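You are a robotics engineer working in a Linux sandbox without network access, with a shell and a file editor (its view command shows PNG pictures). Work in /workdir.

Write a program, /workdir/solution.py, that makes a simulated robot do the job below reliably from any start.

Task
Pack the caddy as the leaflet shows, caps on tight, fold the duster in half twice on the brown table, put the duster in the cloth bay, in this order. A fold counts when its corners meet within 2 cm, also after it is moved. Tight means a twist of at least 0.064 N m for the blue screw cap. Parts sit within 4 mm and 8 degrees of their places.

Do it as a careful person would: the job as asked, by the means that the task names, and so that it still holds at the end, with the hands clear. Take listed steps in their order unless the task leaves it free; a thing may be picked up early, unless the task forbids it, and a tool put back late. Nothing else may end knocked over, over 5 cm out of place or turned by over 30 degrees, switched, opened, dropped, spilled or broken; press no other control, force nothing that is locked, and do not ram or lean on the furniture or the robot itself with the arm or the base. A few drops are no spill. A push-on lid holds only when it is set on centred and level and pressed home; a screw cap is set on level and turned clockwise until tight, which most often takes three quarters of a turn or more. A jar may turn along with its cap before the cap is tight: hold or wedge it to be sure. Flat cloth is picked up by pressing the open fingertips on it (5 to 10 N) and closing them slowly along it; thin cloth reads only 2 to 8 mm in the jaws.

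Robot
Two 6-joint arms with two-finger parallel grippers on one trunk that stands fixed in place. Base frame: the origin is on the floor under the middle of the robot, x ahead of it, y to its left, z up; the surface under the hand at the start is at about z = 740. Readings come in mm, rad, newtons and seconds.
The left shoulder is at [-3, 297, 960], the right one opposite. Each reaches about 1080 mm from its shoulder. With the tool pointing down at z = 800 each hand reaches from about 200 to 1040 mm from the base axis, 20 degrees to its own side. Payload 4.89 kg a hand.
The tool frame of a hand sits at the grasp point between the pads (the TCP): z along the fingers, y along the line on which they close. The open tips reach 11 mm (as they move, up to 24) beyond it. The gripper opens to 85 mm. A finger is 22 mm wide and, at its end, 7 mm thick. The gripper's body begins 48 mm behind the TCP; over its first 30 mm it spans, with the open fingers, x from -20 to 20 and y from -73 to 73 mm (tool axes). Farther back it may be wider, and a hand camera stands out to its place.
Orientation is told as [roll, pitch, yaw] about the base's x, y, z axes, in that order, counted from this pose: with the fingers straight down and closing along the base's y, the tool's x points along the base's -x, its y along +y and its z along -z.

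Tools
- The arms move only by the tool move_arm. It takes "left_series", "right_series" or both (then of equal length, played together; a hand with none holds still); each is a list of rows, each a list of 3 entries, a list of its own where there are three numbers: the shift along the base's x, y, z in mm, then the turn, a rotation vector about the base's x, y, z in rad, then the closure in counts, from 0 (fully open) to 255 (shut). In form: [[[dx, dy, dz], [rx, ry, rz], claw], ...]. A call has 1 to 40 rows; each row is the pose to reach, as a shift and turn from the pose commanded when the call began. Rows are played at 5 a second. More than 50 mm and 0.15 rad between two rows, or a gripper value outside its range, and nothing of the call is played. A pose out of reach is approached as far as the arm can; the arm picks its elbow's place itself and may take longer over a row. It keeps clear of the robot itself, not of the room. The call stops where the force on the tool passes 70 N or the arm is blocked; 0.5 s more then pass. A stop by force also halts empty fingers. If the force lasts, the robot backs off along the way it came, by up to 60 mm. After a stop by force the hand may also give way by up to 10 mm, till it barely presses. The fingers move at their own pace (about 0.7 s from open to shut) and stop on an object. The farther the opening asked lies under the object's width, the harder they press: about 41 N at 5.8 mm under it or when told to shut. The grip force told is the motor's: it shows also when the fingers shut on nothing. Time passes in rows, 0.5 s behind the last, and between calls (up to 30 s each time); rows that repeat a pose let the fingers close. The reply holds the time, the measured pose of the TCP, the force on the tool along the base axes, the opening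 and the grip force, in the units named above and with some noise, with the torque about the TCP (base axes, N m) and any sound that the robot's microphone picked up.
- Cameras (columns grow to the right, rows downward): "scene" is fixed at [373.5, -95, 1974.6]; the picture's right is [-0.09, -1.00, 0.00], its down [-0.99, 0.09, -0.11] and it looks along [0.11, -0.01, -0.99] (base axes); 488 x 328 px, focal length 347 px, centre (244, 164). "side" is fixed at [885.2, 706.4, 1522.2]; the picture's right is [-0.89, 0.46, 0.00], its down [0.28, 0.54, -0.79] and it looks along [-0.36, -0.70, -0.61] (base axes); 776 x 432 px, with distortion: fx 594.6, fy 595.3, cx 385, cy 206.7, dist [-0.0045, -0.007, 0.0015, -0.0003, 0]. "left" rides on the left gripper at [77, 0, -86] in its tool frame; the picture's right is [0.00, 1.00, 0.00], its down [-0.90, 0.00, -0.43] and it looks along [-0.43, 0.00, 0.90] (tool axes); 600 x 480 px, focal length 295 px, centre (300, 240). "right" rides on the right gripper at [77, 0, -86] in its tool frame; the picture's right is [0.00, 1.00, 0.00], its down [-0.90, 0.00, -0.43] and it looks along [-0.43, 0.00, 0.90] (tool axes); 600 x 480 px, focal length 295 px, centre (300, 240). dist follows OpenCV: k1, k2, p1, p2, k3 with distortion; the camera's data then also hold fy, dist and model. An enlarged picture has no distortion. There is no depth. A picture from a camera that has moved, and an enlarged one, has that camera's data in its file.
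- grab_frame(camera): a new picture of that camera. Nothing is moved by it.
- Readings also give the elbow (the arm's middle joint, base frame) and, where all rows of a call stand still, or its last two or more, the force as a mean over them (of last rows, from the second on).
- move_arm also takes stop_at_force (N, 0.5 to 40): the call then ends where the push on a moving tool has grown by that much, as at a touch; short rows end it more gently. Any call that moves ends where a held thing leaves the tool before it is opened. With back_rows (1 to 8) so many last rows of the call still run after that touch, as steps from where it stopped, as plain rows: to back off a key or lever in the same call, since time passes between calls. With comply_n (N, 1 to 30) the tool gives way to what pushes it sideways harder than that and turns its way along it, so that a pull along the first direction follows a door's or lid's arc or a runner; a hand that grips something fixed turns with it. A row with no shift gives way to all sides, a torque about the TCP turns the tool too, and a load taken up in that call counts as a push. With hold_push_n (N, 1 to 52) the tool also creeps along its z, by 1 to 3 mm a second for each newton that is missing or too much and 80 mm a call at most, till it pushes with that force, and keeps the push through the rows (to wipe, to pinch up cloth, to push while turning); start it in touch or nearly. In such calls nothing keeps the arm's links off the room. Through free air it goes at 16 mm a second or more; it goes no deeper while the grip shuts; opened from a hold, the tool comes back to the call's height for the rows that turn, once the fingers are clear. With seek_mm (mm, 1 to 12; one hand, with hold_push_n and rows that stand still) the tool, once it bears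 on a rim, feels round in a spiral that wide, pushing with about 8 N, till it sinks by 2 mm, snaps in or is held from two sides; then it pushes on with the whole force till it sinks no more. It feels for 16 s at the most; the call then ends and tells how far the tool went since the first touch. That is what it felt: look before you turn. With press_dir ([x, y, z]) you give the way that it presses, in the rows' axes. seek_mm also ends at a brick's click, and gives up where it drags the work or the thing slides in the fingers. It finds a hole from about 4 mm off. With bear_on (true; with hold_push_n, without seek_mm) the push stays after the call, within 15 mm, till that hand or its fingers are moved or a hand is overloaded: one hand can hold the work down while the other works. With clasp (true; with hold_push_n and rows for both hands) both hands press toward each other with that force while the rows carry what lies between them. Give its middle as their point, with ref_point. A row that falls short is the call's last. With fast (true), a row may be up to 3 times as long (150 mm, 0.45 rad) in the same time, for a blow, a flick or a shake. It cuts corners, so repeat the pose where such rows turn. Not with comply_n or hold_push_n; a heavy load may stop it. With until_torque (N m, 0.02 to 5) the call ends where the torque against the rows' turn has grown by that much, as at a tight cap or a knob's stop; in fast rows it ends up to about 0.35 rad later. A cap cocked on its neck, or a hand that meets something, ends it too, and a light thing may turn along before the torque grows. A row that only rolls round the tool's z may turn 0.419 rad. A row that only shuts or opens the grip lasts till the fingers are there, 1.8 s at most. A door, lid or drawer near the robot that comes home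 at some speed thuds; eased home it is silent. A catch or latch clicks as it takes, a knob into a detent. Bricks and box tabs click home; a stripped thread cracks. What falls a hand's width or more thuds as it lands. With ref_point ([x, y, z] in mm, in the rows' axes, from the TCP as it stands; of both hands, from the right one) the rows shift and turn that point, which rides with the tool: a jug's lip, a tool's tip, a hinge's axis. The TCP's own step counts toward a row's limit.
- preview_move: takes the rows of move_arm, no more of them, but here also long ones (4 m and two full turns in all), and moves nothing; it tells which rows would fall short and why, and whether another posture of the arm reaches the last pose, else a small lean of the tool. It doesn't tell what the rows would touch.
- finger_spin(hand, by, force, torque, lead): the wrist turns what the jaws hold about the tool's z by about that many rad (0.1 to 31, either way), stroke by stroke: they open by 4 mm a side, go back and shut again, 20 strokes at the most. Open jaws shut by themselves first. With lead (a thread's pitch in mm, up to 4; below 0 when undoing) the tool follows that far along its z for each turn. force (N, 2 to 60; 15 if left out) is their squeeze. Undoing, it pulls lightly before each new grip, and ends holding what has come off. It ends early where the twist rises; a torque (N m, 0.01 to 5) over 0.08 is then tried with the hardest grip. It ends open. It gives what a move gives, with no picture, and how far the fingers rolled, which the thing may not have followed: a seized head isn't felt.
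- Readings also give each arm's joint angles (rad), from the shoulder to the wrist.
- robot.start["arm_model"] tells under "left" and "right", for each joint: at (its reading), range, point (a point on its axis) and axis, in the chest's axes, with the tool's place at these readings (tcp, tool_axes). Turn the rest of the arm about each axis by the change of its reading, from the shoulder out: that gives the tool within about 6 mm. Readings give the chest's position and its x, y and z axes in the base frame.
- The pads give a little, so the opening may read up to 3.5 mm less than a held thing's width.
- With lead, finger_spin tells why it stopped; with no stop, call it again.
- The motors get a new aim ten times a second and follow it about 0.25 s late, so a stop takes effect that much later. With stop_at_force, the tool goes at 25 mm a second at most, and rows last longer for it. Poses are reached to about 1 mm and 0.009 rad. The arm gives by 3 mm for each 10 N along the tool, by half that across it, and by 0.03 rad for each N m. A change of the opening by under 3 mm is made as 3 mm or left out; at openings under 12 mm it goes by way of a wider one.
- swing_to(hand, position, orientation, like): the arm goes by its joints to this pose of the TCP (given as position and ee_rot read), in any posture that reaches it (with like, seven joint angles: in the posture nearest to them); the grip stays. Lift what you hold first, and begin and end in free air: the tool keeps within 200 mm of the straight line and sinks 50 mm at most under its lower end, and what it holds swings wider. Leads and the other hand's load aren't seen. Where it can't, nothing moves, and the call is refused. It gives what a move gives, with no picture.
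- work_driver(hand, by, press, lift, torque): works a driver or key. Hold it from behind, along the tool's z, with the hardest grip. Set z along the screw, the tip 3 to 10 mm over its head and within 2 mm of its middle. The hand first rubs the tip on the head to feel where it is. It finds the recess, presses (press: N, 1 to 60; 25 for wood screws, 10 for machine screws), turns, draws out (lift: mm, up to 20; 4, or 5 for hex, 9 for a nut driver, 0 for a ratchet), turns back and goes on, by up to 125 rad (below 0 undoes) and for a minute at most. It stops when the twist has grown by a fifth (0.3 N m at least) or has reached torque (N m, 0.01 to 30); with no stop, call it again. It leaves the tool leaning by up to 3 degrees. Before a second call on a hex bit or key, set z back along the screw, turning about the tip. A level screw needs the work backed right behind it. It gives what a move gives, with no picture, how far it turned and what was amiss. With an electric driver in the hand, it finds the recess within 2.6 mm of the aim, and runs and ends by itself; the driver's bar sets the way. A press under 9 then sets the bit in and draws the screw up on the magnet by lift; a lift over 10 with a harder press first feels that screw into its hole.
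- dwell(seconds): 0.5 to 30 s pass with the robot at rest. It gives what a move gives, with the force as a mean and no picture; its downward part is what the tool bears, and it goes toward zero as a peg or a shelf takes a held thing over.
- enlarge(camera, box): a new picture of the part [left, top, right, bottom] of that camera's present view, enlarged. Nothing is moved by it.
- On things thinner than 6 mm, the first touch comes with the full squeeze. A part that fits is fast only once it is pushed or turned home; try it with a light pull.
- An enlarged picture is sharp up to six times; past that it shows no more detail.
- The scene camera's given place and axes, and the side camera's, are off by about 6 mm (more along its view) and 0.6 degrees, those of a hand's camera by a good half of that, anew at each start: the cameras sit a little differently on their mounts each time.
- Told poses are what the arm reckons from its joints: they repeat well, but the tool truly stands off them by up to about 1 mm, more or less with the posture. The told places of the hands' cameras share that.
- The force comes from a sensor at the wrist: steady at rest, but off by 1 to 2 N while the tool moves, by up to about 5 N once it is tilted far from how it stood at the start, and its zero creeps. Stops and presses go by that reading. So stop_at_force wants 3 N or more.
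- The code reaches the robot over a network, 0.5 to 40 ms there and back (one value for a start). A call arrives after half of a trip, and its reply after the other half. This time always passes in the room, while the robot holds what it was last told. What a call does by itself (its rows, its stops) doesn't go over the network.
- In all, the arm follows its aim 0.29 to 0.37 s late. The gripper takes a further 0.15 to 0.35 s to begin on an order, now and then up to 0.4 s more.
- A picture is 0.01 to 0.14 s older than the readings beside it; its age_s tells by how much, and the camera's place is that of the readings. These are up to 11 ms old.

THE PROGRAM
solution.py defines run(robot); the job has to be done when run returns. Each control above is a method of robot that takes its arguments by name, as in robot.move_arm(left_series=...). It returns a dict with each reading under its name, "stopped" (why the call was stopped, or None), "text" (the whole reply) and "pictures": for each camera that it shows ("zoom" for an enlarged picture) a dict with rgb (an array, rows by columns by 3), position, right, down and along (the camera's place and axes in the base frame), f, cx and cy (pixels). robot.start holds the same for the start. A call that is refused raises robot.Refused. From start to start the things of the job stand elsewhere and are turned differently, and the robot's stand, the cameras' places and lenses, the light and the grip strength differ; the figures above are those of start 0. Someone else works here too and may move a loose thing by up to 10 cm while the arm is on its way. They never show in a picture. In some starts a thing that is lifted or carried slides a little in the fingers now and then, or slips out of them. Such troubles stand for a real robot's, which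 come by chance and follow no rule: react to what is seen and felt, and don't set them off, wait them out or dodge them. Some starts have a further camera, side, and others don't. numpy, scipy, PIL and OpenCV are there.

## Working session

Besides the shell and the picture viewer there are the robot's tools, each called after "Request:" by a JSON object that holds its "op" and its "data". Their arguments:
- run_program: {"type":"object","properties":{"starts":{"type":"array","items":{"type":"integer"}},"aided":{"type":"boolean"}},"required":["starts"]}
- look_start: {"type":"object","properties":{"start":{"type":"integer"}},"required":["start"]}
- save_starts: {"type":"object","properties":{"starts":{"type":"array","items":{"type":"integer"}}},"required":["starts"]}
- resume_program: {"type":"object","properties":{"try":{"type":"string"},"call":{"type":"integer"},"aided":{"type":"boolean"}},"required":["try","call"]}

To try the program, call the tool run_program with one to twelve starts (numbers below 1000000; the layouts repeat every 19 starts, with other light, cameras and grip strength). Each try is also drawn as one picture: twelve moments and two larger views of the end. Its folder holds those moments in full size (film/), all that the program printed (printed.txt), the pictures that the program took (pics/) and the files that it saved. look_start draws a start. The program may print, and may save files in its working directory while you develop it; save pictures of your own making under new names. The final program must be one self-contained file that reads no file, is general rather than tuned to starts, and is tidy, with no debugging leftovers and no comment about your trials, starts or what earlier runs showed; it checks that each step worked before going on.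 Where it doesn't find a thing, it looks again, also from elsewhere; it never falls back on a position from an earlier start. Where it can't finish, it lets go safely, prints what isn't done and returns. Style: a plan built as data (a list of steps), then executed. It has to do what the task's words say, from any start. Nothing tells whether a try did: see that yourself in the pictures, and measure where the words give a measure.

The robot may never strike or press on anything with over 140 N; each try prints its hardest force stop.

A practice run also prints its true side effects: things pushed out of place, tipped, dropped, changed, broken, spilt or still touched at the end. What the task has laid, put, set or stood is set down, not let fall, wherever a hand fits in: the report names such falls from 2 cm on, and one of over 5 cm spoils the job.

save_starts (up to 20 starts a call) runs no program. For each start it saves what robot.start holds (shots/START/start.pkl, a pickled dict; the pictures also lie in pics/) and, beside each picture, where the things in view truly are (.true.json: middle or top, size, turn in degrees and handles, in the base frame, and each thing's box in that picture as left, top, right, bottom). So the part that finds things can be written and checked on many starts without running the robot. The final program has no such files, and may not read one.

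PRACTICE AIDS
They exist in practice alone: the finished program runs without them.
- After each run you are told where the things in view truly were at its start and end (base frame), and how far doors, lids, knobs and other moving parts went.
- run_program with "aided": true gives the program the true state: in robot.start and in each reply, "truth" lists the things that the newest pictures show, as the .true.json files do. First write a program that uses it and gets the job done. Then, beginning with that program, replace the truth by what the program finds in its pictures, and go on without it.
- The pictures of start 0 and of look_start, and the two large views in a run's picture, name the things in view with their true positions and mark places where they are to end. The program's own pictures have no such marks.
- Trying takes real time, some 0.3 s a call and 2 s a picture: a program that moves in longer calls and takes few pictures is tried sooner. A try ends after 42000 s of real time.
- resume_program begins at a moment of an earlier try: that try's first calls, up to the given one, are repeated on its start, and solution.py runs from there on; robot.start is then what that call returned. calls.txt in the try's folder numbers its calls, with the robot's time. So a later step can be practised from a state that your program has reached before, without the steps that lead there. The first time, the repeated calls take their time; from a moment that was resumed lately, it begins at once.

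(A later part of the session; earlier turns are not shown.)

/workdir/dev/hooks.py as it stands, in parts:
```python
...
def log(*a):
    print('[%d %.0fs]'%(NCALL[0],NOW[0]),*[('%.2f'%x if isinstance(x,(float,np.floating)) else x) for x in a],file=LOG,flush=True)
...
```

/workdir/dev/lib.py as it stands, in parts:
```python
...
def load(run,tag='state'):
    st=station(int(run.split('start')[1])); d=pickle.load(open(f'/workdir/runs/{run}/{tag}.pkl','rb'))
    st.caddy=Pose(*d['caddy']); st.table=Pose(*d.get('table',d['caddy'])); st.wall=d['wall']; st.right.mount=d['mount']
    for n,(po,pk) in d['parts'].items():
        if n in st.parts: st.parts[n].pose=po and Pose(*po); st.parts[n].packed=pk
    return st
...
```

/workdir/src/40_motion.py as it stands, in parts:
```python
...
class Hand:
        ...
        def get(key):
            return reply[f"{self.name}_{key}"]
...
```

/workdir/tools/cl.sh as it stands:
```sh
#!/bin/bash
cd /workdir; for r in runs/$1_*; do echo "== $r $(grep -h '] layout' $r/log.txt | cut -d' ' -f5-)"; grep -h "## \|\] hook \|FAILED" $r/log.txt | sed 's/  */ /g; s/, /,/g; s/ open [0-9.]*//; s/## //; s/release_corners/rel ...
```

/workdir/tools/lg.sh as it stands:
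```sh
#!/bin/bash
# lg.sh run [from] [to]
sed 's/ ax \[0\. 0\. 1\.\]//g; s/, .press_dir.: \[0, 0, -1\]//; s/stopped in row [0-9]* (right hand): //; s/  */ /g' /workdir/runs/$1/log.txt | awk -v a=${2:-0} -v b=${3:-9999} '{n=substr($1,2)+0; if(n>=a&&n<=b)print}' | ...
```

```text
truly, at the start (base frame, mm): dropper bottle middle [426.0, -310.0, 785.0], turned -79.0 degrees; red spray can middle [434.0, -378.0, 793.0], turned -79.0 degrees; dust blower middle [431.0, -478.0, 796.0], turned -79.0 degrees; polish jar middle [352.0, -247.0, 764.0], turned 94.0 degrees; swab tube middle [491.0, -689.0, 778.0], turned -55.0 degrees; soft dusting brush middle [352.0, -608.0, 759.0], turned -13.0 degrees; stiff flux brush middle [387.0, -616.0, 759.0], turned -13.0 degrees; blue screw cap middle [494.0, -236.0, 750.0], turned 42.0 degrees; red snap cap middle [349.0, -320.0, 755.0], turned -10.0 degrees; green push cap middle [335.0, -394.0, 748.0], turned -100.0 degrees; duster middle [554.0, -30.0, 741.0], its own corners [[378.0, 128.0, 742.0], [397.0, -195.0, 741.0], [720.0, -182.0, 741.0], [701.0, 141.0, 741.0]], 100% lying open; brown table top [644.0, -270.0, 740.0], turned -90.0 degrees; cloth bay top [609.0, -383.0, 746.0], turned -90.0 degrees; brush rest middle [373.0, -597.0, 749.0], turned -103.0 degrees; teal caddy middle [609.0, -460.0, 766.0], turned -90.0 degrees; label middle [552.0, 275.0, 815.0], turned -90.0 degrees
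truly, at the end (base frame, mm): dropper bottle middle [540.0, -527.0, 791.0], turned -83.0 degrees; red spray can middle [542.0, -600.0, 799.0], turned -79.0 degrees; dust blower middle [609.0, -528.0, 802.0], turned -82.0 degrees; polish jar middle [608.0, -600.0, 770.0], turned 94.0 degrees; swab tube middle [677.0, -600.0, 784.0], turned -56.0 degrees; soft dusting brush middle [679.0, -509.0, 816.0], turned -87.0 degrees; stiff flux brush middle [679.0, -553.0, 816.0], turned -29.0 degrees; blue screw cap middle [540.0, -527.0, 831.0], turned 37.0 degrees; red snap cap middle [542.0, -600.0, 844.0], turned -10.0 degrees; green push cap middle [677.0, -600.0, 820.0], turned -101.0 degrees; duster middle [436.0, 6.0, 743.0], its own corners [[272.0, -78.0, 738.0], [595.0, -64.0, 741.0], [598.0, -65.0, 752.0], [280.0, -74.0, 756.0]], 51% lying open; brown table top [644.0, -270.0, 740.0], turned -90.0 degrees; cloth bay top [609.0, -383.0, 746.0], turned -90.0 degrees; teal caddy middle [609.0, -460.0, 766.0], turned -90.0 degrees; cleaning kit leaflet middle [841.0, -428.0, 873.0], turned -88.0 degrees; mailer right outer wall middle [456.0, 480.0, 741.0], turned to -0.0 degrees (shut 90.0, open 0.0)
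truly, parts that move: mailer right outer wall turns from 90 (shut) to 0 (open) degrees: -0 at the start, -0 to -0 on the way, -0 at the end; mailer right inner wall turns from 90 (shut) to 0 (open) degrees: 0 at the start, 0 to 0 on the way, 0 at the end; mailer right wall top turns from 90 (shut) to 0 (open) degrees: 0 at the start, 0 to 0 on the way, 0 at the end; mailer right front ear turns from 90 (shut) to 0 (open) degrees: -0 at the start, -0 to -0 on the way, -0 at the end
FAILED fold the duster in half again the hands did not get there: stopped in row 15 (right hand): the force on the tool passed its limit at 75 N (the readings are from after the stop) (hand on the other arm); the commanded pose is now the measured one
FAILED fold the duster in half again the hands did not get there: stopped in row 15 (left hand): the force on the tool passed its limit at 77 N (the readings are from after the stop) (hand on the other arm); the commanded pose is now the measured one
FAILED fold the duster in half again the hands did not get there: stopped in row 15 (right hand): the force on the tool passed its limit at 76 N (the readings are from after the stop) (hand on the other arm); the commanded pose is now the measured one
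FAILED fold the duster in half again the hands did not get there: stopped in row 15 (left hand): the force on the tool passed its limit at 73 N (the readings are from after the stop) (hand on the other arm); the commanded pose is now the measured one

start 31: the program ran to its end; ended at 1152 s after 524 calls; force stops 0; side effects: none; picture: runs/049_start31/film.png
truly, at the start (base frame, mm): dropper bottle middle [580.0, -298.0, 785.0], turned -116.0 degrees; red spray can middle [547.0, -405.0, 793.0], turned -128.0 degrees; dust blower middle [590.0, -515.0, 796.0], turned -100.0 degrees; polish jar middle [600.0, -629.0, 764.0], turned 131.0 degrees; swab tube middle [560.0, -739.0, 778.0], turned 141.0 degrees; soft dusting brush middle [481.0, -615.0, 759.0], turned 6.0 degrees; stiff flux brush middle [517.0, -611.0, 759.0], turned 6.0 degrees; blue screw cap middle [519.0, -305.0, 750.0], turned -83.0 degrees; red snap cap middle [492.0, -727.0, 755.0], turned -5.0 degrees; green push cap middle [498.0, -472.0, 748.0], turned -100.0 degrees; duster middle [683.0, -79.0, 741.0], its own corners [[513.0, 85.0, 742.0], [521.0, -238.0, 741.0], [844.0, -237.0, 741.0], [837.0, 86.0, 741.0]], 100% lying open; brown table top [794.0, -320.0, 740.0], turned -90.0 degrees; cloth bay top [759.0, -433.0, 746.0], turned -90.0 degrees; brush rest middle [498.0, -598.0, 749.0], turned -84.0 degrees; label middle [702.0, 225.0, 815.0], turned -90.0 degrees; wire reel middle [554.0, 245.0, 750.0], turned -90.0 degrees
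truly, at the end (base frame, mm): dropper bottle middle [690.0, -579.0, 791.0], turned 178.0 degrees; red spray can middle [692.0, -650.0, 799.0], turned -128.0 degrees; dust blower middle [758.0, -578.0, 802.0], turned -100.0 degrees; polish jar middle [759.0, -650.0, 770.0], turned 121.0 degrees; swab tube middle [827.0, -650.0, 784.0], turned 143.0 degrees; soft dusting brush middle [829.0, -559.0, 816.0], turned -51.0 degrees; stiff flux brush middle [830.0, -602.0, 816.0], turned -45.0 degrees; blue screw cap middle [690.0, -579.0, 831.0], turned -134.0 degrees; red snap cap middle [594.0, -700.0, 762.0], turned -60.0 degrees; green push cap middle [827.0, -650.0, 820.0], turned -105.0 degrees; duster middle [762.0, -425.0, 751.0], its own corners [[838.0, -502.0, 752.0], [840.0, -498.0, 747.0], [842.0, -503.0, 748.0], [840.0, -502.0, 750.0]], 27% lying open; brown table top [794.0, -320.0, 740.0], turned -90.0 degrees; cloth bay top [759.0, -433.0, 746.0], turned -90.0 degrees; cleaning kit leaflet middle [982.0, -462.0, 873.0], turned -88.0 degrees; teal caddy middle [759.0, -510.0, 766.0], turned -90.0 degrees; mailer front wall middle [516.0, 560.0, 741.0], turned to 0.0 degrees (shut 90.0, open 0.0)
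truly, parts that move: mailer front wall turns from 90 (shut) to 0 (open) degrees: 0 at the start, 0 to 0 on the way, 0 at the end; mailer right front ear turns from 90 (shut) to 0 (open) degrees: -0 at the start, -0 to -0 on the way, -0 at the end; mailer right inner wall turns from 90 (shut) to 0 (open) degrees: 0 at the start, 0 to 0 on the way, 0 at the end
FAILED press the red cap on the spray can the red cap slipped out of the jaws
FAILED press the red cap on the spray can the hand cannot get at the red cap
FAILED press the red cap on the spray can the hand cannot get at the red cap
FAILED press the red cap on the spray can the hand cannot get at the red cap
FAILED screw the blue cap on the dropper bottle the blue cap is not home and tight
FAILED screw the blue cap on the dropper bottle the blue cap is not home and tight

start 35: the program ran to its end; ended at 1012 s after 376 calls; force stops 4, the hardest at 79 N; side effects: none; picture: runs/049_start35/film.png
truly, at the start (base frame, mm): dropper bottle middle [422.0, -198.0, 785.0], turned 20.0 degrees; red spray can middle [451.0, -320.0, 793.0], turned 176.0 degrees; dust blower middle [451.0, -407.0, 796.0], turned -81.0 degrees; polish jar middle [457.0, -488.0, 764.0], turned -88.0 degrees; swab tube middle [441.0, -551.0, 778.0], turned -160.0 degrees; soft dusting brush middle [342.0, -503.0, 759.0], turned -3.0 degrees; stiff flux brush middle [378.0, -505.0, 759.0], turned -3.0 degrees; blue screw cap middle [355.0, -201.0, 750.0], turned -77.0 degrees; red snap cap middle [360.0, -322.0, 755.0], turned 147.0 degrees; green push cap middle [345.0, -389.0, 748.0], turned -6.0 degrees; duster middle [528.0, 26.0, 741.0], its own corners [[337.0, 167.0, 742.0], [388.0, -153.0,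 741.0], [708.0, -109.0, 741.0], [658.0, 210.0, 741.0]], 100% lying open; brown table top [644.0, -220.0, 740.0], turned -90.0 degrees; cloth bay top [609.0, -333.0, 746.0], turned -90.0 degrees; brush rest middle [361.0, -489.0, 749.0], turned -93.0 degrees; teal caddy middle [609.0, -410.0, 766.0], turned -90.0 degrees
truly, at the end (base frame, mm): dropper bottle middle [541.0, -477.0, 791.0], turned 9.0 degrees; red spray can middle [541.0, -550.0, 799.0], turned 177.0 degrees; dust blower middle [610.0, -479.0, 802.0], turned -59.0 degrees; polish jar middle [609.0, -550.0, 770.0], turned -88.0 degrees; swab tube middle [678.0, -549.0, 784.0], turned -161.0 degrees; soft dusting brush middle [680.0, -459.0, 816.0], turned -57.0 degrees; stiff flux brush middle [680.0, -502.0, 816.0], turned -38.0 degrees; blue screw cap middle [541.0, -477.0, 831.0], turned -89.0 degrees; red snap cap middle [541.0, -550.0, 844.0], turned 147.0 degrees; green push cap middle [678.0, -549.0, 820.0], turned -6.0 degrees; duster middle [437.0, 4.0, 743.0], its own corners [[273.0, -81.0, 739.0], [596.0, -65.0, 741.0], [597.0, -67.0, 753.0], [281.0, -77.0, 755.0]], 52% lying open; brown table top [644.0, -220.0, 740.0], turned -90.0 degrees; cloth bay top [609.0, -333.0, 746.0], turned -90.0 degrees; teal caddy middle [609.0, -410.0, 766.0], turned -90.0 degrees; cleaning kit leaflet middle [850.0, -360.0, 873.0], turned -97.0 degrees; mailer right outer wall middle [456.0, 530.0, 741.0], turned to -0.0 degrees (shut 90.0, open 0.0)
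truly, parts that move: mailer right outer wall turns from 90 (shut) to 0 (open) degrees: -0 at the start, -0 to -0 on the way, -0 at the end; mailer right wall top turns from 90 (shut) to 0 (open) degrees: 0 at the start, 0 to 0 on the way, 0 at the end; mailer right front ear turns from 90 (shut) to 0 (open) degrees: -0 at the start, -0 to -0 on the way, -0 at the end; mailer right inner wall turns from 90 (shut) to 0 (open) degrees: 0 at the start, 0 to 0 on the way, 0 at the end
FAILED fold the duster in half again the hands did not get there: stopped in row 15 (left hand): the force on the tool passed its limit at 79 N (the readings are from after the stop) (hand on the other arm); the commanded pose is now the measured one
FAILED fold the duster in half again the hands did not get there: stopped in row 15 (right hand): the force on the tool passed its limit at 77 N (the readings are from after the stop) (hand on the other arm); the commanded pose is now the measured one
FAILED fold the duster in half again the hands did not get there: stopped in row 15 (right hand): the force on the tool passed its limit at 78 N (the readings are from after the stop) (hand on the other arm); the commanded pose is now the measured one
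FAILED fold the duster in half again the hands did not get there: stopped in row 15 (right hand): the force on the tool passed its limit at 76 N (the readings are from after the stop) (hand on the other arm); the commanded pose is now the measured one

start 36: the program ran to its end; ended at 815 s after 344 calls; force stops 0; side effects: none; picture: runs/049_start36/film.png
truly, at the start (base frame, mm): dropper bottle middle [563.0, -271.0, 785.0], turned -45.0 degrees; red spray can middle [550.0, -368.0, 793.0], turned -81.0 degrees; dust blower middle [554.0, -477.0, 796.0], turned -87.0 degrees; polish jar middle [556.0, -574.0, 764.0], turned -4.0 degrees; swab tube middle [525.0, -687.0, 778.0], turned 27.0 degrees; soft dusting brush middle [455.0, -563.0, 759.0], turned 4.0 degrees; stiff flux brush middle [491.0, -561.0, 759.0], turned 4.0 degrees; blue screw cap middle [462.0, -248.0, 750.0], turned -167.0 degrees; red snap cap middle [451.0, -333.0, 755.0], turned -28.0 degrees; green push cap middle [480.0, -407.0, 748.0], turned -111.0 degrees; duster middle [611.0, -9.0, 741.0], its own corners [[438.0, 153.0, 742.0], [450.0, -170.0, 741.0], [773.0, -164.0, 741.0], [761.0, 159.0, 741.0]], 100% lying open; brown table top [744.0, -270.0, 740.0], turned -90.0 degrees; cloth bay top [709.0, -383.0, 746.0], turned -90.0 degrees; brush rest middle [472.0, -547.0, 749.0], turned -86.0 degrees; teal caddy middle [709.0, -460.0, 766.0], turned -90.0 degrees; label middle [652.0, 275.0, 815.0], turned -90.0 degrees
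truly, at the end (base frame, mm): dropper bottle middle [641.0, -529.0, 791.0], turned -80.0 degrees; red spray can middle [641.0, -601.0, 799.0], turned -81.0 degrees; dust blower middle [709.0, -528.0, 802.0], turned -87.0 degrees; polish jar middle [710.0, -601.0, 770.0], turned -4.0 degrees; swab tube middle [777.0, -599.0, 784.0], turned 27.0 degrees; soft dusting brush middle [779.0, -509.0, 816.0], turned -86.0 degrees; stiff flux brush middle [780.0, -552.0, 816.0], turned -37.0 degrees; blue screw cap middle [641.0, -529.0, 831.0], turned 158.0 degrees; red snap cap middle [641.0, -601.0, 844.0], turned -28.0 degrees; green push cap middle [777.0, -599.0, 820.0], turned -125.0 degrees; duster middle [715.0, -374.0, 751.0], its own corners [[791.0, -451.0, 752.0], [793.0, -446.0, 747.0], [793.0, -453.0, 748.0], [793.0, -450.0, 750.0]], 27% lying open; brown table top [744.0, -270.0, 740.0], turned -90.0 degrees; cloth bay top [709.0, -383.0, 746.0], turned -90.0 degrees; cleaning kit leaflet middle [954.0, -472.0, 873.0], turned -87.0 degrees; teal caddy middle [709.0, -460.0, 766.0], turned -90.0 degrees; mailer right front ear middle [467.0, 489.0, 741.0], turned to -0.0 degrees (shut 90.0, open 0.0)
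truly, parts that move: mailer right outer wall turns from 90 (shut) to 0 (open) degrees: -0 at the start, -0 to -0 on the way, -0 at the end; mailer right inner wall turns from 90 (shut) to 0 (open) degrees: 0 at the start, 0 to 0 on the way, 0 at the end; mailer right front ear turns from 90 (shut) to 0 (open) degrees: -0 at the start, -0 to -0 on the way, -0 at the end; mailer right wall top turns from 90 (shut) to 0 (open) degrees: 0 at the start, 0 to 0 on the way, 0 at the end; mailer front wall turns from 90 (shut) to 0 (open) degrees: 0 at the start, 0 to 0 on the way, 0 at the end

start 38: the program ran to its end; ended at 789 s after 321 calls; force stops 0; side effects: none; picture: runs/049_start38/film.png
truly, at the start (base frame, mm): dropper bottle middle [524.0, -175.0, 785.0], turned 159.0 degrees; red spray can middle [521.0, -246.0, 793.0], turned -53.0 degrees; dust blower middle [550.0, -386.0, 796.0], turned -77.0 degrees; polish jar middle [549.0, -483.0, 764.0], turned -93.0 degrees; swab tube middle [526.0, -563.0, 778.0], turned -131.0 degrees; soft dusting brush middle [442.0, -434.0, 759.0], turned -2.0 degrees; stiff flux brush middle [478.0, -435.0, 759.0], turned -2.0 degrees; blue screw cap middle [465.0, -153.0, 750.0], turned -114.0 degrees; red snap cap middle [433.0, -266.0, 755.0], turned -157.0 degrees; green push cap middle [587.0, -145.0, 748.0], turned 104.0 degrees; duster middle [630.0, 72.0, 741.0], its own corners [[440.0, 213.0, 742.0], [489.0, -107.0, 741.0], [809.0, -63.0, 741.0], [760.0, 256.0, 741.0]], 100% lying open; brown table top [744.0, -170.0, 740.0], turned -90.0 degrees; cloth bay top [709.0, -283.0, 746.0], turned -90.0 degrees; brush rest middle [461.0, -420.0, 749.0], turned -92.0 degrees; teal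 caddy middle [709.0, -360.0, 766.0], turned -90.0 degrees
truly, at the end (base frame, mm): dropper bottle middle [641.0, -428.0, 791.0], turned 148.0 degrees; red spray can middle [641.0, -501.0, 799.0], turned -54.0 degrees; dust blower middle [709.0, -427.0, 802.0], turned -78.0 degrees; polish jar middle [709.0, -500.0, 770.0], turned -93.0 degrees; swab tube middle [776.0, -499.0, 784.0], turned -133.0 degrees; soft dusting brush middle [780.0, -409.0, 816.0], turned -51.0 degrees; stiff flux brush middle [779.0, -452.0, 816.0], turned -3.0 degrees; blue screw cap middle [641.0, -428.0, 831.0], turned -124.0 degrees; red snap cap middle [641.0, -501.0, 844.0], turned -157.0 degrees; green push cap middle [776.0, -499.0, 820.0], turned 104.0 degrees; duster middle [709.0, -276.0, 751.0], its own corners [[788.0, -355.0, 749.0], [782.0, -347.0, 747.0], [782.0, -355.0, 748.0], [791.0, -349.0, 749.0]], 26% lying open; brown table top [744.0, -170.0, 740.0], turned -90.0 degrees; cloth bay top [709.0, -283.0, 746.0], turned -90.0 degrees; cleaning kit leaflet middle [967.0, -317.0, 873.0], turned -92.0 degrees; teal caddy middle [709.0, -360.0, 766.0], turned -90.0 degrees; mailer right front ear middle [467.0, 589.0, 741.0], turned to -0.0 degrees (shut 90.0, open 0.0)
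truly, parts that move: mailer right front ear turns from 90 (shut) to 0 (open) degrees: -0 at the start, -0 to -0 on the way, -0 at the end; mailer right inner wall turns from 90 (shut) to 0 (open) degrees: 0 at the start, 0 to 0 on the way, 0 at the end
```

```bash
cd /workdir; cat > tools/f4.sh <<'E'
#!/bin/bash
cd /workdir; for r in runs/$1_*; do echo "== $r $(grep -h '] layout' $r/log.txt | cut -d' ' -f4-) misfit $(grep -h 'misfit' $r/log.txt | awk '{print $4}' | sort -n | tail -1) $(grep -h 'pinched\|hooked' $r/log.txt | cut -d' ' -f3- | head -4| tr '\n' ' ')"; grep -h "CRASH\|out of reach" $r/log.txt | cut -c1-200; sed -n '/=== fold the duster in half$/,$p' $r/log.txt | grep -h '## \|\] P ' | sed 's/.*## //; s/.*\] P //; s/, /,/g; s/  */ /g; s/ open .*//; s/^seen //' | awk '{k=$0; sub(/^[0-9x]* /,"",k); if(k!=p)print; p=k}' | grep -v "3d 4[56]" | head -${2:-12}; done
E
tools/f4.sh 049 | awk '/^==/{n=0; skip=($2~/start(21|26|29|35)/)} {n++; if(!skip||n<4)print}'; grep -h "passed its limit" runs/049_start21/log.txt | grep move_arm | head -1 | sed 's/.*measured one//' 
```

```text
== runs/049_start20 1 {} misfit 0.00 pinched 3.10 2.70 hooked 2.70 3.10 hooked 84.60 5.10 
159x324 3d 322 c1 [-300,277,1] rel [[-4,6,14],[2,319,8],[-1,322,1]] top 757
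326x157 3d 323 c1 [-12,293,1] rel [[-5,-5,14],[-319,-9,8],[-323,-12,-1]] top 757
down c1 (-18,295,1) rel (-3,-9,3) (-16,-3,31) (-8,-2,32) 3d 35 R (-15,21,12) w 2.30 2.30 Fy 4.3 x -0.99 -0.99
155x166 3d 11 c1 [-17,295,1] rel [[-4,-8,0],[1,-9,0],[0,-11,2]] top 764
166x155 3d 12 c1 [-319,325,1] rel [[-8,4,0],[-9,-3,0],[-12,0,1]] top 764
166x155 3d 12 c1 [-322,325,1] rel [[-8,5,0],[-9,-3,0],[-12,0,1]] top 764
towed c1 (49,23,46) rel (-3,-8,0) (-4,-11,7) (-7,-16,8) 3d 19 R (-6,-13,-25) w 84.60 3.90 Fy 1.2 x -1.00 -0.25
154x163 3d 16 c1 [84,15,7] rel [[-1,-8,0],[3,-12,1],[-1,-16,1]] top 770
end [6.24 4.45 5.26]
== runs/049_start21 2 {} misfit 0.00 pinched 2.90 2.90 
159x327 3d 326 c1 [-301,276,1] rel [[-2,-3,11],[-3,315,11],[-4,323,0]] top 756
327x159 3d 326 c1 [-12,296,1] rel [[2,-1,11],[-314,-15,11],[-323,-16,-1]] top 756
== runs/049_start22 3 {} misfit 0.00 pinched 3.00 2.20 hooked 8.10 2.20 hooked 84.70 5.20 
161x326 3d 324 c1 [-301,275,1] rel [[-11,4,10],[2,322,8],[1,324,0]] top 757
326x161 3d 324 c1 [-8,344,1] rel [[-3,-11,10],[-322,-12,9],[-324,-14,-1]] top 757
325x161 3d 323 c1 [-9,352,1] rel [[-2,-11,10],[-321,-21,9],[-322,-23,-1]] top 757
down c1 (-18,348,1) rel (-2,-12,3) (-11,-3,30) (-6,-3,31) 3d 32 R (-9,19,12) w 2.20 2.20 Fy 2.4 x -0.99 -0.99
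157x170 3d 14 c1 [-17,349,1] rel [[-1,-11,0],[5,-10,1],[4,-13,2]] top 765
169x156 3d 13 c1 [-318,372,1] rel [[-11,3,-1],[-11,-4,0],[-13,-2,0]] top 764
towed c1 (-58,135,10) rel (102,-119,37) (102,-117,42) (99,-123,43) 3d 164 R (100,-125,10) w 84.70 4.10 Fy 1.4 x -1.00 -0.25
149x151 3d 183 c1 [-58,135,10] rel [[138,-115,15],[137,-117,17],[135,-121,22]] top 803
end [-20.47 18.41 11.96]
== runs/049_start23 4 {} misfit 0.00 pinched 3.20 2.50 hooked 2.50 2.50 hooked 85.20 4.50 
162x326 3d 323 c1 [-301,280,2] rel [[-5,0,11],[3,317,9],[2,323,1]] top 755
328x159 3d 324 c1 [-10,298,2] rel [[1,-4,11],[-317,-16,10],[-323,-17,-1]] top 755
down c1 (-18,296,2) rel (2,-6,3) (-11,4,28) (-1,4,30) 3d 30 R (-7,24,11) w 2.50 2.50 Fy 1.1 x -0.99 -0.99
160x164 3d 8 c1 [-18,296,2] rel [[2,-6,1],[3,-3,3],[5,-4,4]] top 769
165x158 3d 8 c1 [-327,324,-1] rel [[-6,-1,0],[-4,-2,2],[-6,-4,3]] top 768
towed c1 (44,18,46) rel (-2,-7,3) (-3,-5,5) (-4,-8,8) 3d 12 R (-3,-7,-25) w 85.20 4.00 Fy 1.0 x -1.00 -0.26
155x162 3d 9 c1 [81,9,8] rel [[1,-6,2],[2,-4,3],[0,-8,3]] top 776
end [6.56 4.02 5.85]
== runs/049_start24 5 {} misfit 0.00 pinched 2.40 2.00 hooked 3.50 2.40 hooked 85.10 4.40 
159x327 3d 326 c1 [-299,276,2] rel [[1,-3,11],[-2,314,14],[-6,323,1]] top 756
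326x160 3d 327 c1 [-12,348,2] rel [[3,1,11],[-314,-12,14],[-323,-16,-1]] top 755
down c1 (-18,347,2) rel (3,-1,2) (-15,8,30) (-4,10,30) 3d 34 R (-11,31,11) w 2.90 2.40 Fy 1.7 x -0.99 -0.99
159x162 3d 6 c1 [-18,347,2] rel [[4,0,2],[2,0,3],[4,0,5]] top 766
162x159 3d 6 c1 [-327,376,-1] rel [[-1,-4,1],[-1,-2,3],[-2,-4,4]] top 766
towed c1 (46,16,46) rel (-1,1,6) (-2,0,7) (-3,-4,10) 3d 11 R (-3,-7,-25) w 85.10 3.50 Fy 1.2 x -1.00 -0.25
154x160 3d 5 c1 [83,9,8] rel [[4,-1,1],[3,-1,3],[1,-3,4]] top 772
end [4.84 4.17 5.82]
== runs/049_start26 7 {} misfit 0.00 pinched 2.50 2.50 
160x327 3d 327 c1 [-299,278,1] rel [[1,-4,14],[-6,312,13],[-3,323,0]] top 756
327x161 3d 328 c1 [-11,295,1] rel [[4,1,14],[-312,-16,12],[-323,-13,-1]] top 756
== runs/049_start27 8 {} misfit 0.00 pinched 2.40 2.40 hooked 2.40 2.70 hooked 85.20 5.60 
159x323 3d 324 c1 [-299,276,1] rel [[-7,9,15],[3,320,7],[-1,324,1]] top 757
324x157 3d 323 c1 [-10,348,1] rel [[-8,-8,15],[-320,-13,7],[-323,-17,-1]] top 757
down c1 (-17,346,1) rel (-6,-9,12) (-11,6,26) (-7,2,30) 3d 31 R (-13,23,12) w 2.40 2.40 Fy -2.3 x -0.99 -0.99
153x164 3d 12 c1 [-17,346,1] rel [[-3,-9,2],[3,1,3],[0,-7,3]] top 771
163x153 3d 13 c1 [-322,374,1] rel [[-9,5,1],[1,-3,3],[-8,1,3]] top 770
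towed c1 (49,26,45) rel (-5,-10,1) (-3,1,6) (-7,-12,5) 3d 15 R (-7,-16,-25) w 85.20 3.20 Fy 0.7 x -1.00 -0.26
152x161 3d 11 c1 [84,20,7] rel [[-2,-10,1],[3,0,3],[-3,-9,4]] top 775
end [0.2 6.58 4.65]
== runs/049_start29 10 {} misfit 0.00 pinched 4.10 2.80 
158x327 3d 327 c1 [-305,279,1] rel [[-1,-3,12],[5,314,15],[2,324,1]] top 756
327x160 3d 327 c1 [-13,396,1] rel [[3,-1,11],[-315,-10,16],[-323,-14,-2]] top 757
== runs/049_start31 12 {} misfit 0.00 pinched 4.10 2.90 hooked 3.10 2.90 hooked 84.70 4.80 
162x326 3d 325 c1 [-297,275,3] rel [[-4,-1,11],[-10,315,12],[-8,324,0]] top 756
326x161 3d 325 c1 [-14,399,3] rel [[2,-3,11],[-316,-7,13],[-323,-7,-2]] top 756
down c1 (-17,398,3) rel (2,-5,3) (-17,2,29) (-5,7,27) 3d 34 R (-17,25,10) w 2.40 2.40 Fy 0.7 x -0.99 -0.99
158x167 3d 6 c1 [-17,399,3] rel [[4,-4,1],[1,-4,3],[4,-1,4]] top 765
165x157 3d 6 c1 [-327,432,0] rel [[-5,-3,1],[-4,0,3],[-2,-3,4]] top 765
towed c1 (46,17,48) rel (-2,-5,4) (-3,-6,2) (-4,-5,6) 3d 9 R (-4,-7,-27) w 84.70 4.10 Fy 1.0 x -1.00 -0.26
156x164 3d 7 c1 [82,11,9] rel [[2,-5,1],[0,-4,3],[-2,-4,5]] top 771
end [3.98 6.25 6.66]
== runs/049_start35 16 {} misfit 0.00 pinched 2.50 2.50 
160x327 3d 325 c1 [-305,277,2] rel [[-2,-1,13],[-5,315,14],[-8,324,1]] top 756
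328x159 3d 324 c1 [-13,342,2] rel [[1,-1,12],[-315,-7,14],[-323,-10,-1]] top 756
== runs/049_start36 17 {} misfit 0.00 pinched 2.80 3.20 hooked 3.20 2.80 hooked 85.20 4.80 
160x326 3d 324 c1 [-300,278,1] rel [[-5,1,14],[-4,317,11],[-3,324,1]] top 756
327x159 3d 324 c1 [-12,398,1] rel [[-1,-5,14],[-318,-16,10],[-324,-15,-1]] top 756
down c1 (-13,398,1) rel (1,-8,6) (-19,1,30) (-8,4,29) 3d 36 R (-15,23,12) w 2.80 2.50 Fy -1.6 x -0.99 -0.99
158x167 3d 7 c1 [-13,398,1] rel [[2,-7,1],[0,-6,3],[1,-4,4]] top 766
164x160 3d 7 c1 [-326,421,0] rel [[-7,-2,1],[-5,1,3],[-4,-1,4]] top 766
towed c1 (46,22,47) rel (-2,-8,3) (-3,-7,2) (-4,-6,5) 3d 9 R (-4,-12,-27) w 85.20 4.00 Fy 0.5 x -1.00 -0.25
157x163 3d 7 c1 [84,14,7] rel [[0,-7,1],[0,-4,3],[-2,-5,5]] top 771
end [5.78 8.3 5.1 ]
== runs/049_start38 0 {} misfit 0.00 pinched 2.40 2.80 hooked 8.00 2.40 hooked 84.40 3.60 
161x324 3d 323 c1 [-299,275,2] rel [[-8,3,13],[-4,319,9],[-6,323,0]] top 757
327x160 3d 323 c1 [-12,295,2] rel [[-2,-8,12],[-320,-11,10],[-323,-14,-1]] top 757
down c1 (-18,293,2) rel (-1,-10,3) (-12,3,25) (-7,0,28) 3d 29 R (-16,20,11) w 2.80 2.40 Fy 0.4 x -0.99 -0.99
155x166 3d 11 c1 [-17,295,2] rel [[0,-9,2],[8,-1,0],[7,-8,1]] top 766
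167x155 3d 14 c1 [-325,328,1] rel [[-8,1,2],[-1,-11,1],[-9,-8,2]] top 766
towed c1 (45,18,39) rel (-3,-8,1) (-1,0,12) (-5,-10,13) 3d 17 R (-3,-8,-19) w 84.40 3.60 Fy -0.4 x -1.00 -0.25
154x165 3d 11 c1 [73,12,8] rel [[0,-8,1],[9,-2,2],[6,-8,2]] top 770
end [0.45 5.82 5.58]
[316 742s]     move_arm {} -> stopped in row 15 (left hand): the force on the tool passed its limit at 72 N (the readings are from after the ['stops so far: 1, the hardest at 72 N'] [277.3 -42.  774.3] F [-0.9  0.6 -2.2] Tz -0.11 w 85.30
```

```bash
cd /workdir && for s in 27 31; do n=$(grep -m1 "FAILED" runs/049_start$s/log.txt | sed 's/^\[\([0-9]*\) .*/\1/'); W=230 tools/lg.sh 049_start$s $((n-6)) $((n+12)); echo; done; for s in 21 23 24; do grep -m1 -B3 FAILED runs/049_start$s/log.txt | sed 's/the held thing left the tool; the commanded pose is now the measured one/LEFT/; s/  */ /g' | cut -c1-220; done
```

```text
[121 269s] refine red cap score 0.99 err [ 0.64 -0.54 0.85] t0
[123 272s] move_arm {'stop_at_force': 5} -> [ 515. -313.5 771. ] F [ 0.8 -1.4 2.1] Tz 0.05 w 63.90
[125 276s] held red cap w 40.50 tool P([ 515.7 -313.8 770.5] ax [ 0.26 -0.22 -0.94]) hold P([ 6.6 0. 29.69] ax [-0.34 0. -0.94]) err [ 0.78 0.63 -0.15] t0
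[126 279s] move_arm {} -> the held thing left the tool; the commanded pose is now the measured one [ 606.7 -438.3 896.9] F [-0.3 -0.8 1.2] Tz 0.05 w 36.00
[126 279s] FAILED the red cap slipped out of the jaws 
[127 281s] move_arm {} -> ['heard: thud'] [ 606.9 -438.4 896.9] F [ 0.1 -0.1 1.3] Tz 0.00 w 50.80
[130 287s] recover -> None 
[130 287s] ===== press the red cap on the spray can

[120 269s] refine red cap score 0.84 err [-0.25 0.86 -1.16] t0
[122 273s] move_arm {'stop_at_force': 5} -> [ 490.3 -722.7 768.1] F [-0.9 0.8 -0.4] Tz 0.04 w 64.10
[124 276s] held red cap w 42.70 tool P([ 489. -721.8 768.4] ax [ 0.17 -0.3 -0.94]) hold P([ 5.51 0. 29.99] ax [-0.34 -0. -0.94]) err [-0.48 0.72 -2.16] t0
[125 280s] move_arm {} -> the held thing left the tool; the commanded pose is now the measured one ['heard: thud'] [ 671. -651. 894.2] F [-0.4 0.2 -0.7] Tz 0.01 w 36.00
[125 280s] FAILED the red cap slipped out of the jaws 
[129 288s] recover -> None 
[129 288s] ===== press the red cap on the spray can
[133 294s] find_again red cap -> None true [594.0, -700.0, 762.0] t90 
[133 294s] move_to_stopover ['red cap'] RAISED Failed('the hand cannot get at the red cap')
[133 294s] FAILED the hand cannot get at the red cap 

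[233 499s] move_arm {'stop_at_force': 5} -> [ 606.7 -288.4 772.4] F [-0.5 4.9 1.6] Tz -0.33 w 33.50
[235 502s] held blue brush w 14.00 tool P([ 605.7 -288.5 772. ] ax [ 0.49 0.51 -0.71]) hold P([48.76 0. 76.2 ] ax [-0.71 0. -0.71]) err [ 0.46 -0.31 -2.44] t89
[236 504s] move_arm {} -> stopped in row 7 (right hand): LEFT ['heard: thud'] [ 605.7 -288.3 895.8] F [0. 4.9 1.1] Tz -0.32 w 6.10
[236 504s] FAILED the blue brush slipped out of the jaws 
[184 400s] held black brush w 13.50 tool P([ 529.5 -445.3 776.9] ax [-0. 0. -1.]) hold P([55.01 0. 19.02] ax [-1. -0. -0.]) err [-0.44 -0.2 -0.85] t90
[185 401s] move_arm {} -> stopped in row 5 (right hand): LEFT ['heard: thud'] [ 537.9 -439.2 835.8] F [-0.1 -0.5 0.3] Tz 0.00 w 5.50
[185 401s] move_to_stopover ['black brush'] RAISED Lost('the black brush slipped out of the jaws')
[185 401s] FAILED the black brush slipped out of the jaws 
[81 243s] move_arm {'stop_at_force': 5} -> [ 409.4 -314.5 815.4] F [-0.5 -0.6 -0.2] Tz 0.03 w 64.90
[83 246s] held spray can w 44.90 tool P([ 409.1 -314.6 816.3] ax [ 0.11 -0.14 -0.98]) hold P([11.38 0. 76.31] ax [-0.18 0. -0.98]) err [ 0.58 -0.38 -0.82] t0
[84 248s] move_arm {} -> stopped in row 7 (right hand): LEFT [ 454.8 -374.7 860.5] F [-0.5 -0.7 -0.4] Tz 0.00 w 36.70
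[84 248s] FAILED the spray can slipped out of the jaws 
```

```bash
cd /workdir && ls runs/049_start31/state_* runs/049_start27/state_* | tr '\n' ' '; W=200 tools/lg.sh 049_start31 133 330 | grep -v "hold_push_n': 1[0-9].* -> \[" | head -60; python - <<'E'
import json,glob
d=json.load(open('/workdir/shots/3/pics/000_scene.true.json'))
for t in (d if isinstance(d,list) else d.get('things',d)):
    if t['name'] in('brush rest','red snap cap','brown table','cleaning kit leaflet'): print(t)
E
```

```text
runs/049_start27/state_024.pkl runs/049_start27/state_038.pkl runs/049_start27/state_052.pkl runs/049_start27/state_067.pkl runs/049_start27/state_081.pkl runs/049_start27/state_095.pkl runs/049_start27/state_118.pkl runs/049_start27/state_236.pkl runs/049_start27/state_266.pkl runs/049_start27/state_293.pkl runs/049_start27/state_296.pkl runs/049_start27/state_321.pkl runs/049_start27/state_331.pkl runs/049_start27/state_353.pkl runs/049_start27/state_362.pkl runs/049_start27/state_377.pkl runs/049_start27/state_379.pkl runs/049_start31/state_024.pkl runs/049_start31/state_038.pkl runs/049_start31/state_052.pkl runs/049_start31/state_066.pkl runs/049_start31/state_080.pkl runs/049_start31/state_094.pkl runs/049_start31/state_117.pkl runs/049_start31/state_377.pkl runs/049_start31/state_406.pkl runs/049_start31/state_435.pkl runs/049_start31/state_438.pkl runs/049_start31/state_464.pkl runs/049_start31/state_476.pkl runs/049_start31/state_498.pkl runs/049_start31/state_507.pkl runs/049_start31/state_522.pkl runs/049_start31/state_524.pkl [133 294s] find_again red cap -> None true [594.0, -700.0, 762.0] t90 
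[133 294s] move_to_stopover ['red cap'] RAISED Failed('the hand cannot get at the red cap')
[133 294s] FAILED the hand cannot get at the red cap 
[139 306s] recover -> None 
[139 306s] ===== press the red cap on the spray can
[139 306s] move_to_stopover ['red cap'] RAISED Failed('the hand cannot get at the red cap')
[139 306s] FAILED the hand cannot get at the red cap 
[145 316s] recover -> None 
[145 316s] ===== press the red cap on the spray can
[145 316s] move_to_stopover ['red cap'] RAISED Failed('the hand cannot get at the red cap')
[145 316s] FAILED the hand cannot get at the red cap 
[151 325s] recover -> None 
[151 325s] GAVE UP press the red cap on the spray can
[151 325s] ===== screw the blue cap on the dropper bottle
[154 331s] refine blue cap score 0.80 err [-0.63 0.9 -1.16] t0
[156 334s] move_arm {'stop_at_force': 5} -> [ 518.5 -304.1 764.9] F [ 0.1 -0.2 0. ] Tz 0.01 w 45.10
[158 337s] held blue cap w 24.70 tool P([ 518.5 -304.1 765. ] ax [ 0. -0. -1.]) hold P([ 0.17 0. 26.66] ax [-0. -0. -1.]) err [-0.6 -0.04 -2.16] t0
[160 342s] held blue cap w 24.50 tool P([ 690.1 -576.4 874.6] ax [-0. -0. -1.]) hold P([ 0.16 -0.22 26.43] ax [-0. -0. -1.]) err [-0.17 0.47 -2.33] t0
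[160 342s] hold blue cap P([ 689.8 -576.54 848.17]) err [-0.17 0.47 -2.33] t0
[160 342s] caddy [ 757.97 -508.84 738.34]
[162 348s] move_arm {'stop_at_force': 4} -> TOUCH lies on the row's line, as far along as the tool got [ 689.4 -577. 849.8] F [-0.1 -0.3 1. ] Tz 0.00 w 23.50
[162 348s] lowered: above 4.03
[164 354s] move_arm {'hold_push_n': 1} -> [ 688.4 -577.8 848. ] F [2.3 0.6 2.1] Tz 0.01 w 23.50
[171 377s] move_arm {'hold_push_n': 18, 'until_torque': 0.096} -> the torque grew by the amount asked; the commanded pose is now the measured one [ 689.5 -577.9 839.8] F [0.5 1.3 0.8] Tz -0.01 w 23.50
[180 396s] tighten -> False 
[181 397s] move_arm {'hold_push_n': 18, 'until_torque': 0.096} -> the torque grew by the amount asked; the commanded pose is now the measured one [ 689.9 -578. 839.7] F [-0.3 0. -0.3] Tz -0.01 w 23.50
[189 411s] tighten -> False 
[190 412s] move_arm {'hold_push_n': 18, 'until_torque': 0.096} -> the torque grew by the amount asked; the commanded pose is now the measured one [ 689.5 -577.1 839.5] F [-0.3 1.7 2.7] Tz -0.04 w 23.5
[198 424s] tighten -> False 
[199 428s] move_arm {'hold_push_n': 18, 'until_torque': 0.096} -> the torque grew by the amount asked; the commanded pose is now the measured on [ 689.5 -578.5 839.8] F [-0.5 0.6 0. ] Tz -0.01 w 23.50
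[207 443s] tighten -> False 
[208 445s] move_arm {'hold_push_n': 18, 'until_torque': 0.096} -> the torque grew by the amount asked; the commanded pose is now the measured one [ 689.6 -577.2 839.8] F [-1.2 1.5 1.3] Tz 0.01 w 23.50
[216 459s] tighten -> False 
[217 460s] move_arm {'hold_push_n': 18, 'until_torque': 0.096} -> the torque grew by the amount asked; the commanded pose is now the measured one [ 690.4 -577.6 839.8] F [-0.4 1.4 1.3] Tz 0.00 w 23.50
[225 474s] tighten -> False 
[226 476s] move_arm {'hold_push_n': 1} -> [ 689.1 -577.5 840.2] F [ 1.5 -0.1 2.6] Tz 0.01 w 23.50
[231 485s] move_arm {'stop_at_force': 3.5} -> TOUCH lies on the row's line, as far along as the tool got [ 688.3 -576.8 865.3] F [0. 0.3 0.2] Tz 0.02 w 0.00
[232 487s] FAILED the blue cap is not home and tight 
[238 500s] recover -> None 
[238 500s] ===== screw the blue cap on the dropper bottle
[241 504s] refine blue cap score 0.89 err [-0.18 0.38 -2.16] t0
[243 508s] move_arm {'stop_at_force': 5} -> [ 690.7 -578.7 846.3] F [-0.7 0.4 0.2] Tz 0.01 w 44.40
[245 511s] held blue cap w 24.70 tool P([ 690.6 -578.3 846.1] ax [-0.01 -0. -1. ]) hold P([-0.46 0. 26.76] ax [ 0. -0. -1.]) err [-0.15 1.43 -2.16] t1
[247 513s] held blue cap w 24.70 tool P([ 690.2 -576.7 874.9] ax [-0. 0.01 -1. ]) hold P([-0.45 -0.49 25.64] ax [ 0. 0. -1.]) err [-0.69 0.76 -1.24] t1
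[247 513s] hold blue cap P([ 690.34 -577.2 849.26] ax [-0. -0. 1.]) err [-0.69 0.76 -1.24] t1
[247 513s] caddy [ 758.04 -509.63 738.34]
[249 516s] move_arm {'stop_at_force': 4} -> TOUCH lies on the row's line, as far along as the tool got [ 689.4 -574.8 863.6] F [-0.6 0.2 0.8] Tz 0.01 w 24.70
[249 516s] lowered: above 18.62
[250 520s] move_arm {'hold_push_n': 18, 'until_torque': 0.096} -> the torque grew by the amount asked; the commanded pose is now the measured on [ 691.5 -576.7 857.4] F [-0.3 0. 2.7] Tz 0.01 w 24.00
[259 541s] tighten -> False 
[260 543s] move_arm {'hold_push_n': 18, 'until_torque': 0.096} -> the torque grew by the amount asked; the commanded pose is now the measured one [ 689.9 -576.4 839.9] F [-0.2 1.9 2. ] Tz -0.01 w 23.5
[268 557s] tighten -> False 
[269 559s] move_arm {'hold_push_n': 18, 'until_torque': 0.096} -> the torque grew by the amount asked; the commanded pose is now the measured one [ 691.6 -576.2 839.6] F [-0.3 1.3 1.8] Tz 0.02 w 23.50
[277 573s] tighten -> False 
[278 574s] move_arm {'hold_push_n': 18, 'until_torque': 0.096} -> the torque grew by the amount asked; the commanded pose is now the measured one [ 691.8 -576.4 839.8] F [-0.5 1.2 3.1] Tz -0.02 w 23.5
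[279 576s] move_arm {'hold_push_n': 1} -> [ 691.7 -576.4 839.9] F [0. 1.2 2.8] Tz 0.01 w 23.50
[285 586s] tighten -> False 
[286 588s] move_arm {'hold_push_n': 18, 'until_torque': 0.096} -> the torque grew by the amount asked; the commanded pose is now the measured one [ 691.4 -576.3 839.7] F [-0.4 2.3 2.7] Tz -0.02 w 24.0
[294 602s] tighten -> False 
[295 603s] move_arm {'hold_push_n': 18, 'until_torque': 0.096} -> the torque grew by the amount asked; the commanded pose is now the measured one [ 690.9 -575.2 839.7] F [-0.9 1.2 1.2] Tz -0.02 w 24.0
{'name': 'red snap cap', 'centre': [510.0, -319.0, 755.0], 'size': [44.0, 44.0, 31.0], 'yaw': 51.0, 'tilt': 0, 'foot_top_z': [740.0, 771.0], 'box': [225, 142, 237, 156]}
{'name': 'brown table', 'top': [794.0, -220.0, 740.0], 'size': [870.0, 690.0], 'yaw': -90.0}
{'name': 'brush rest', 'centre': [505.0, -494.0, 749.0], 'size': [100.0, 60.0, 18.0], 'yaw': -90.0, 'tilt': 0, 'foot_top_z': [740.0, 758.0], 'box': [174, 128, 202, 149]}
```

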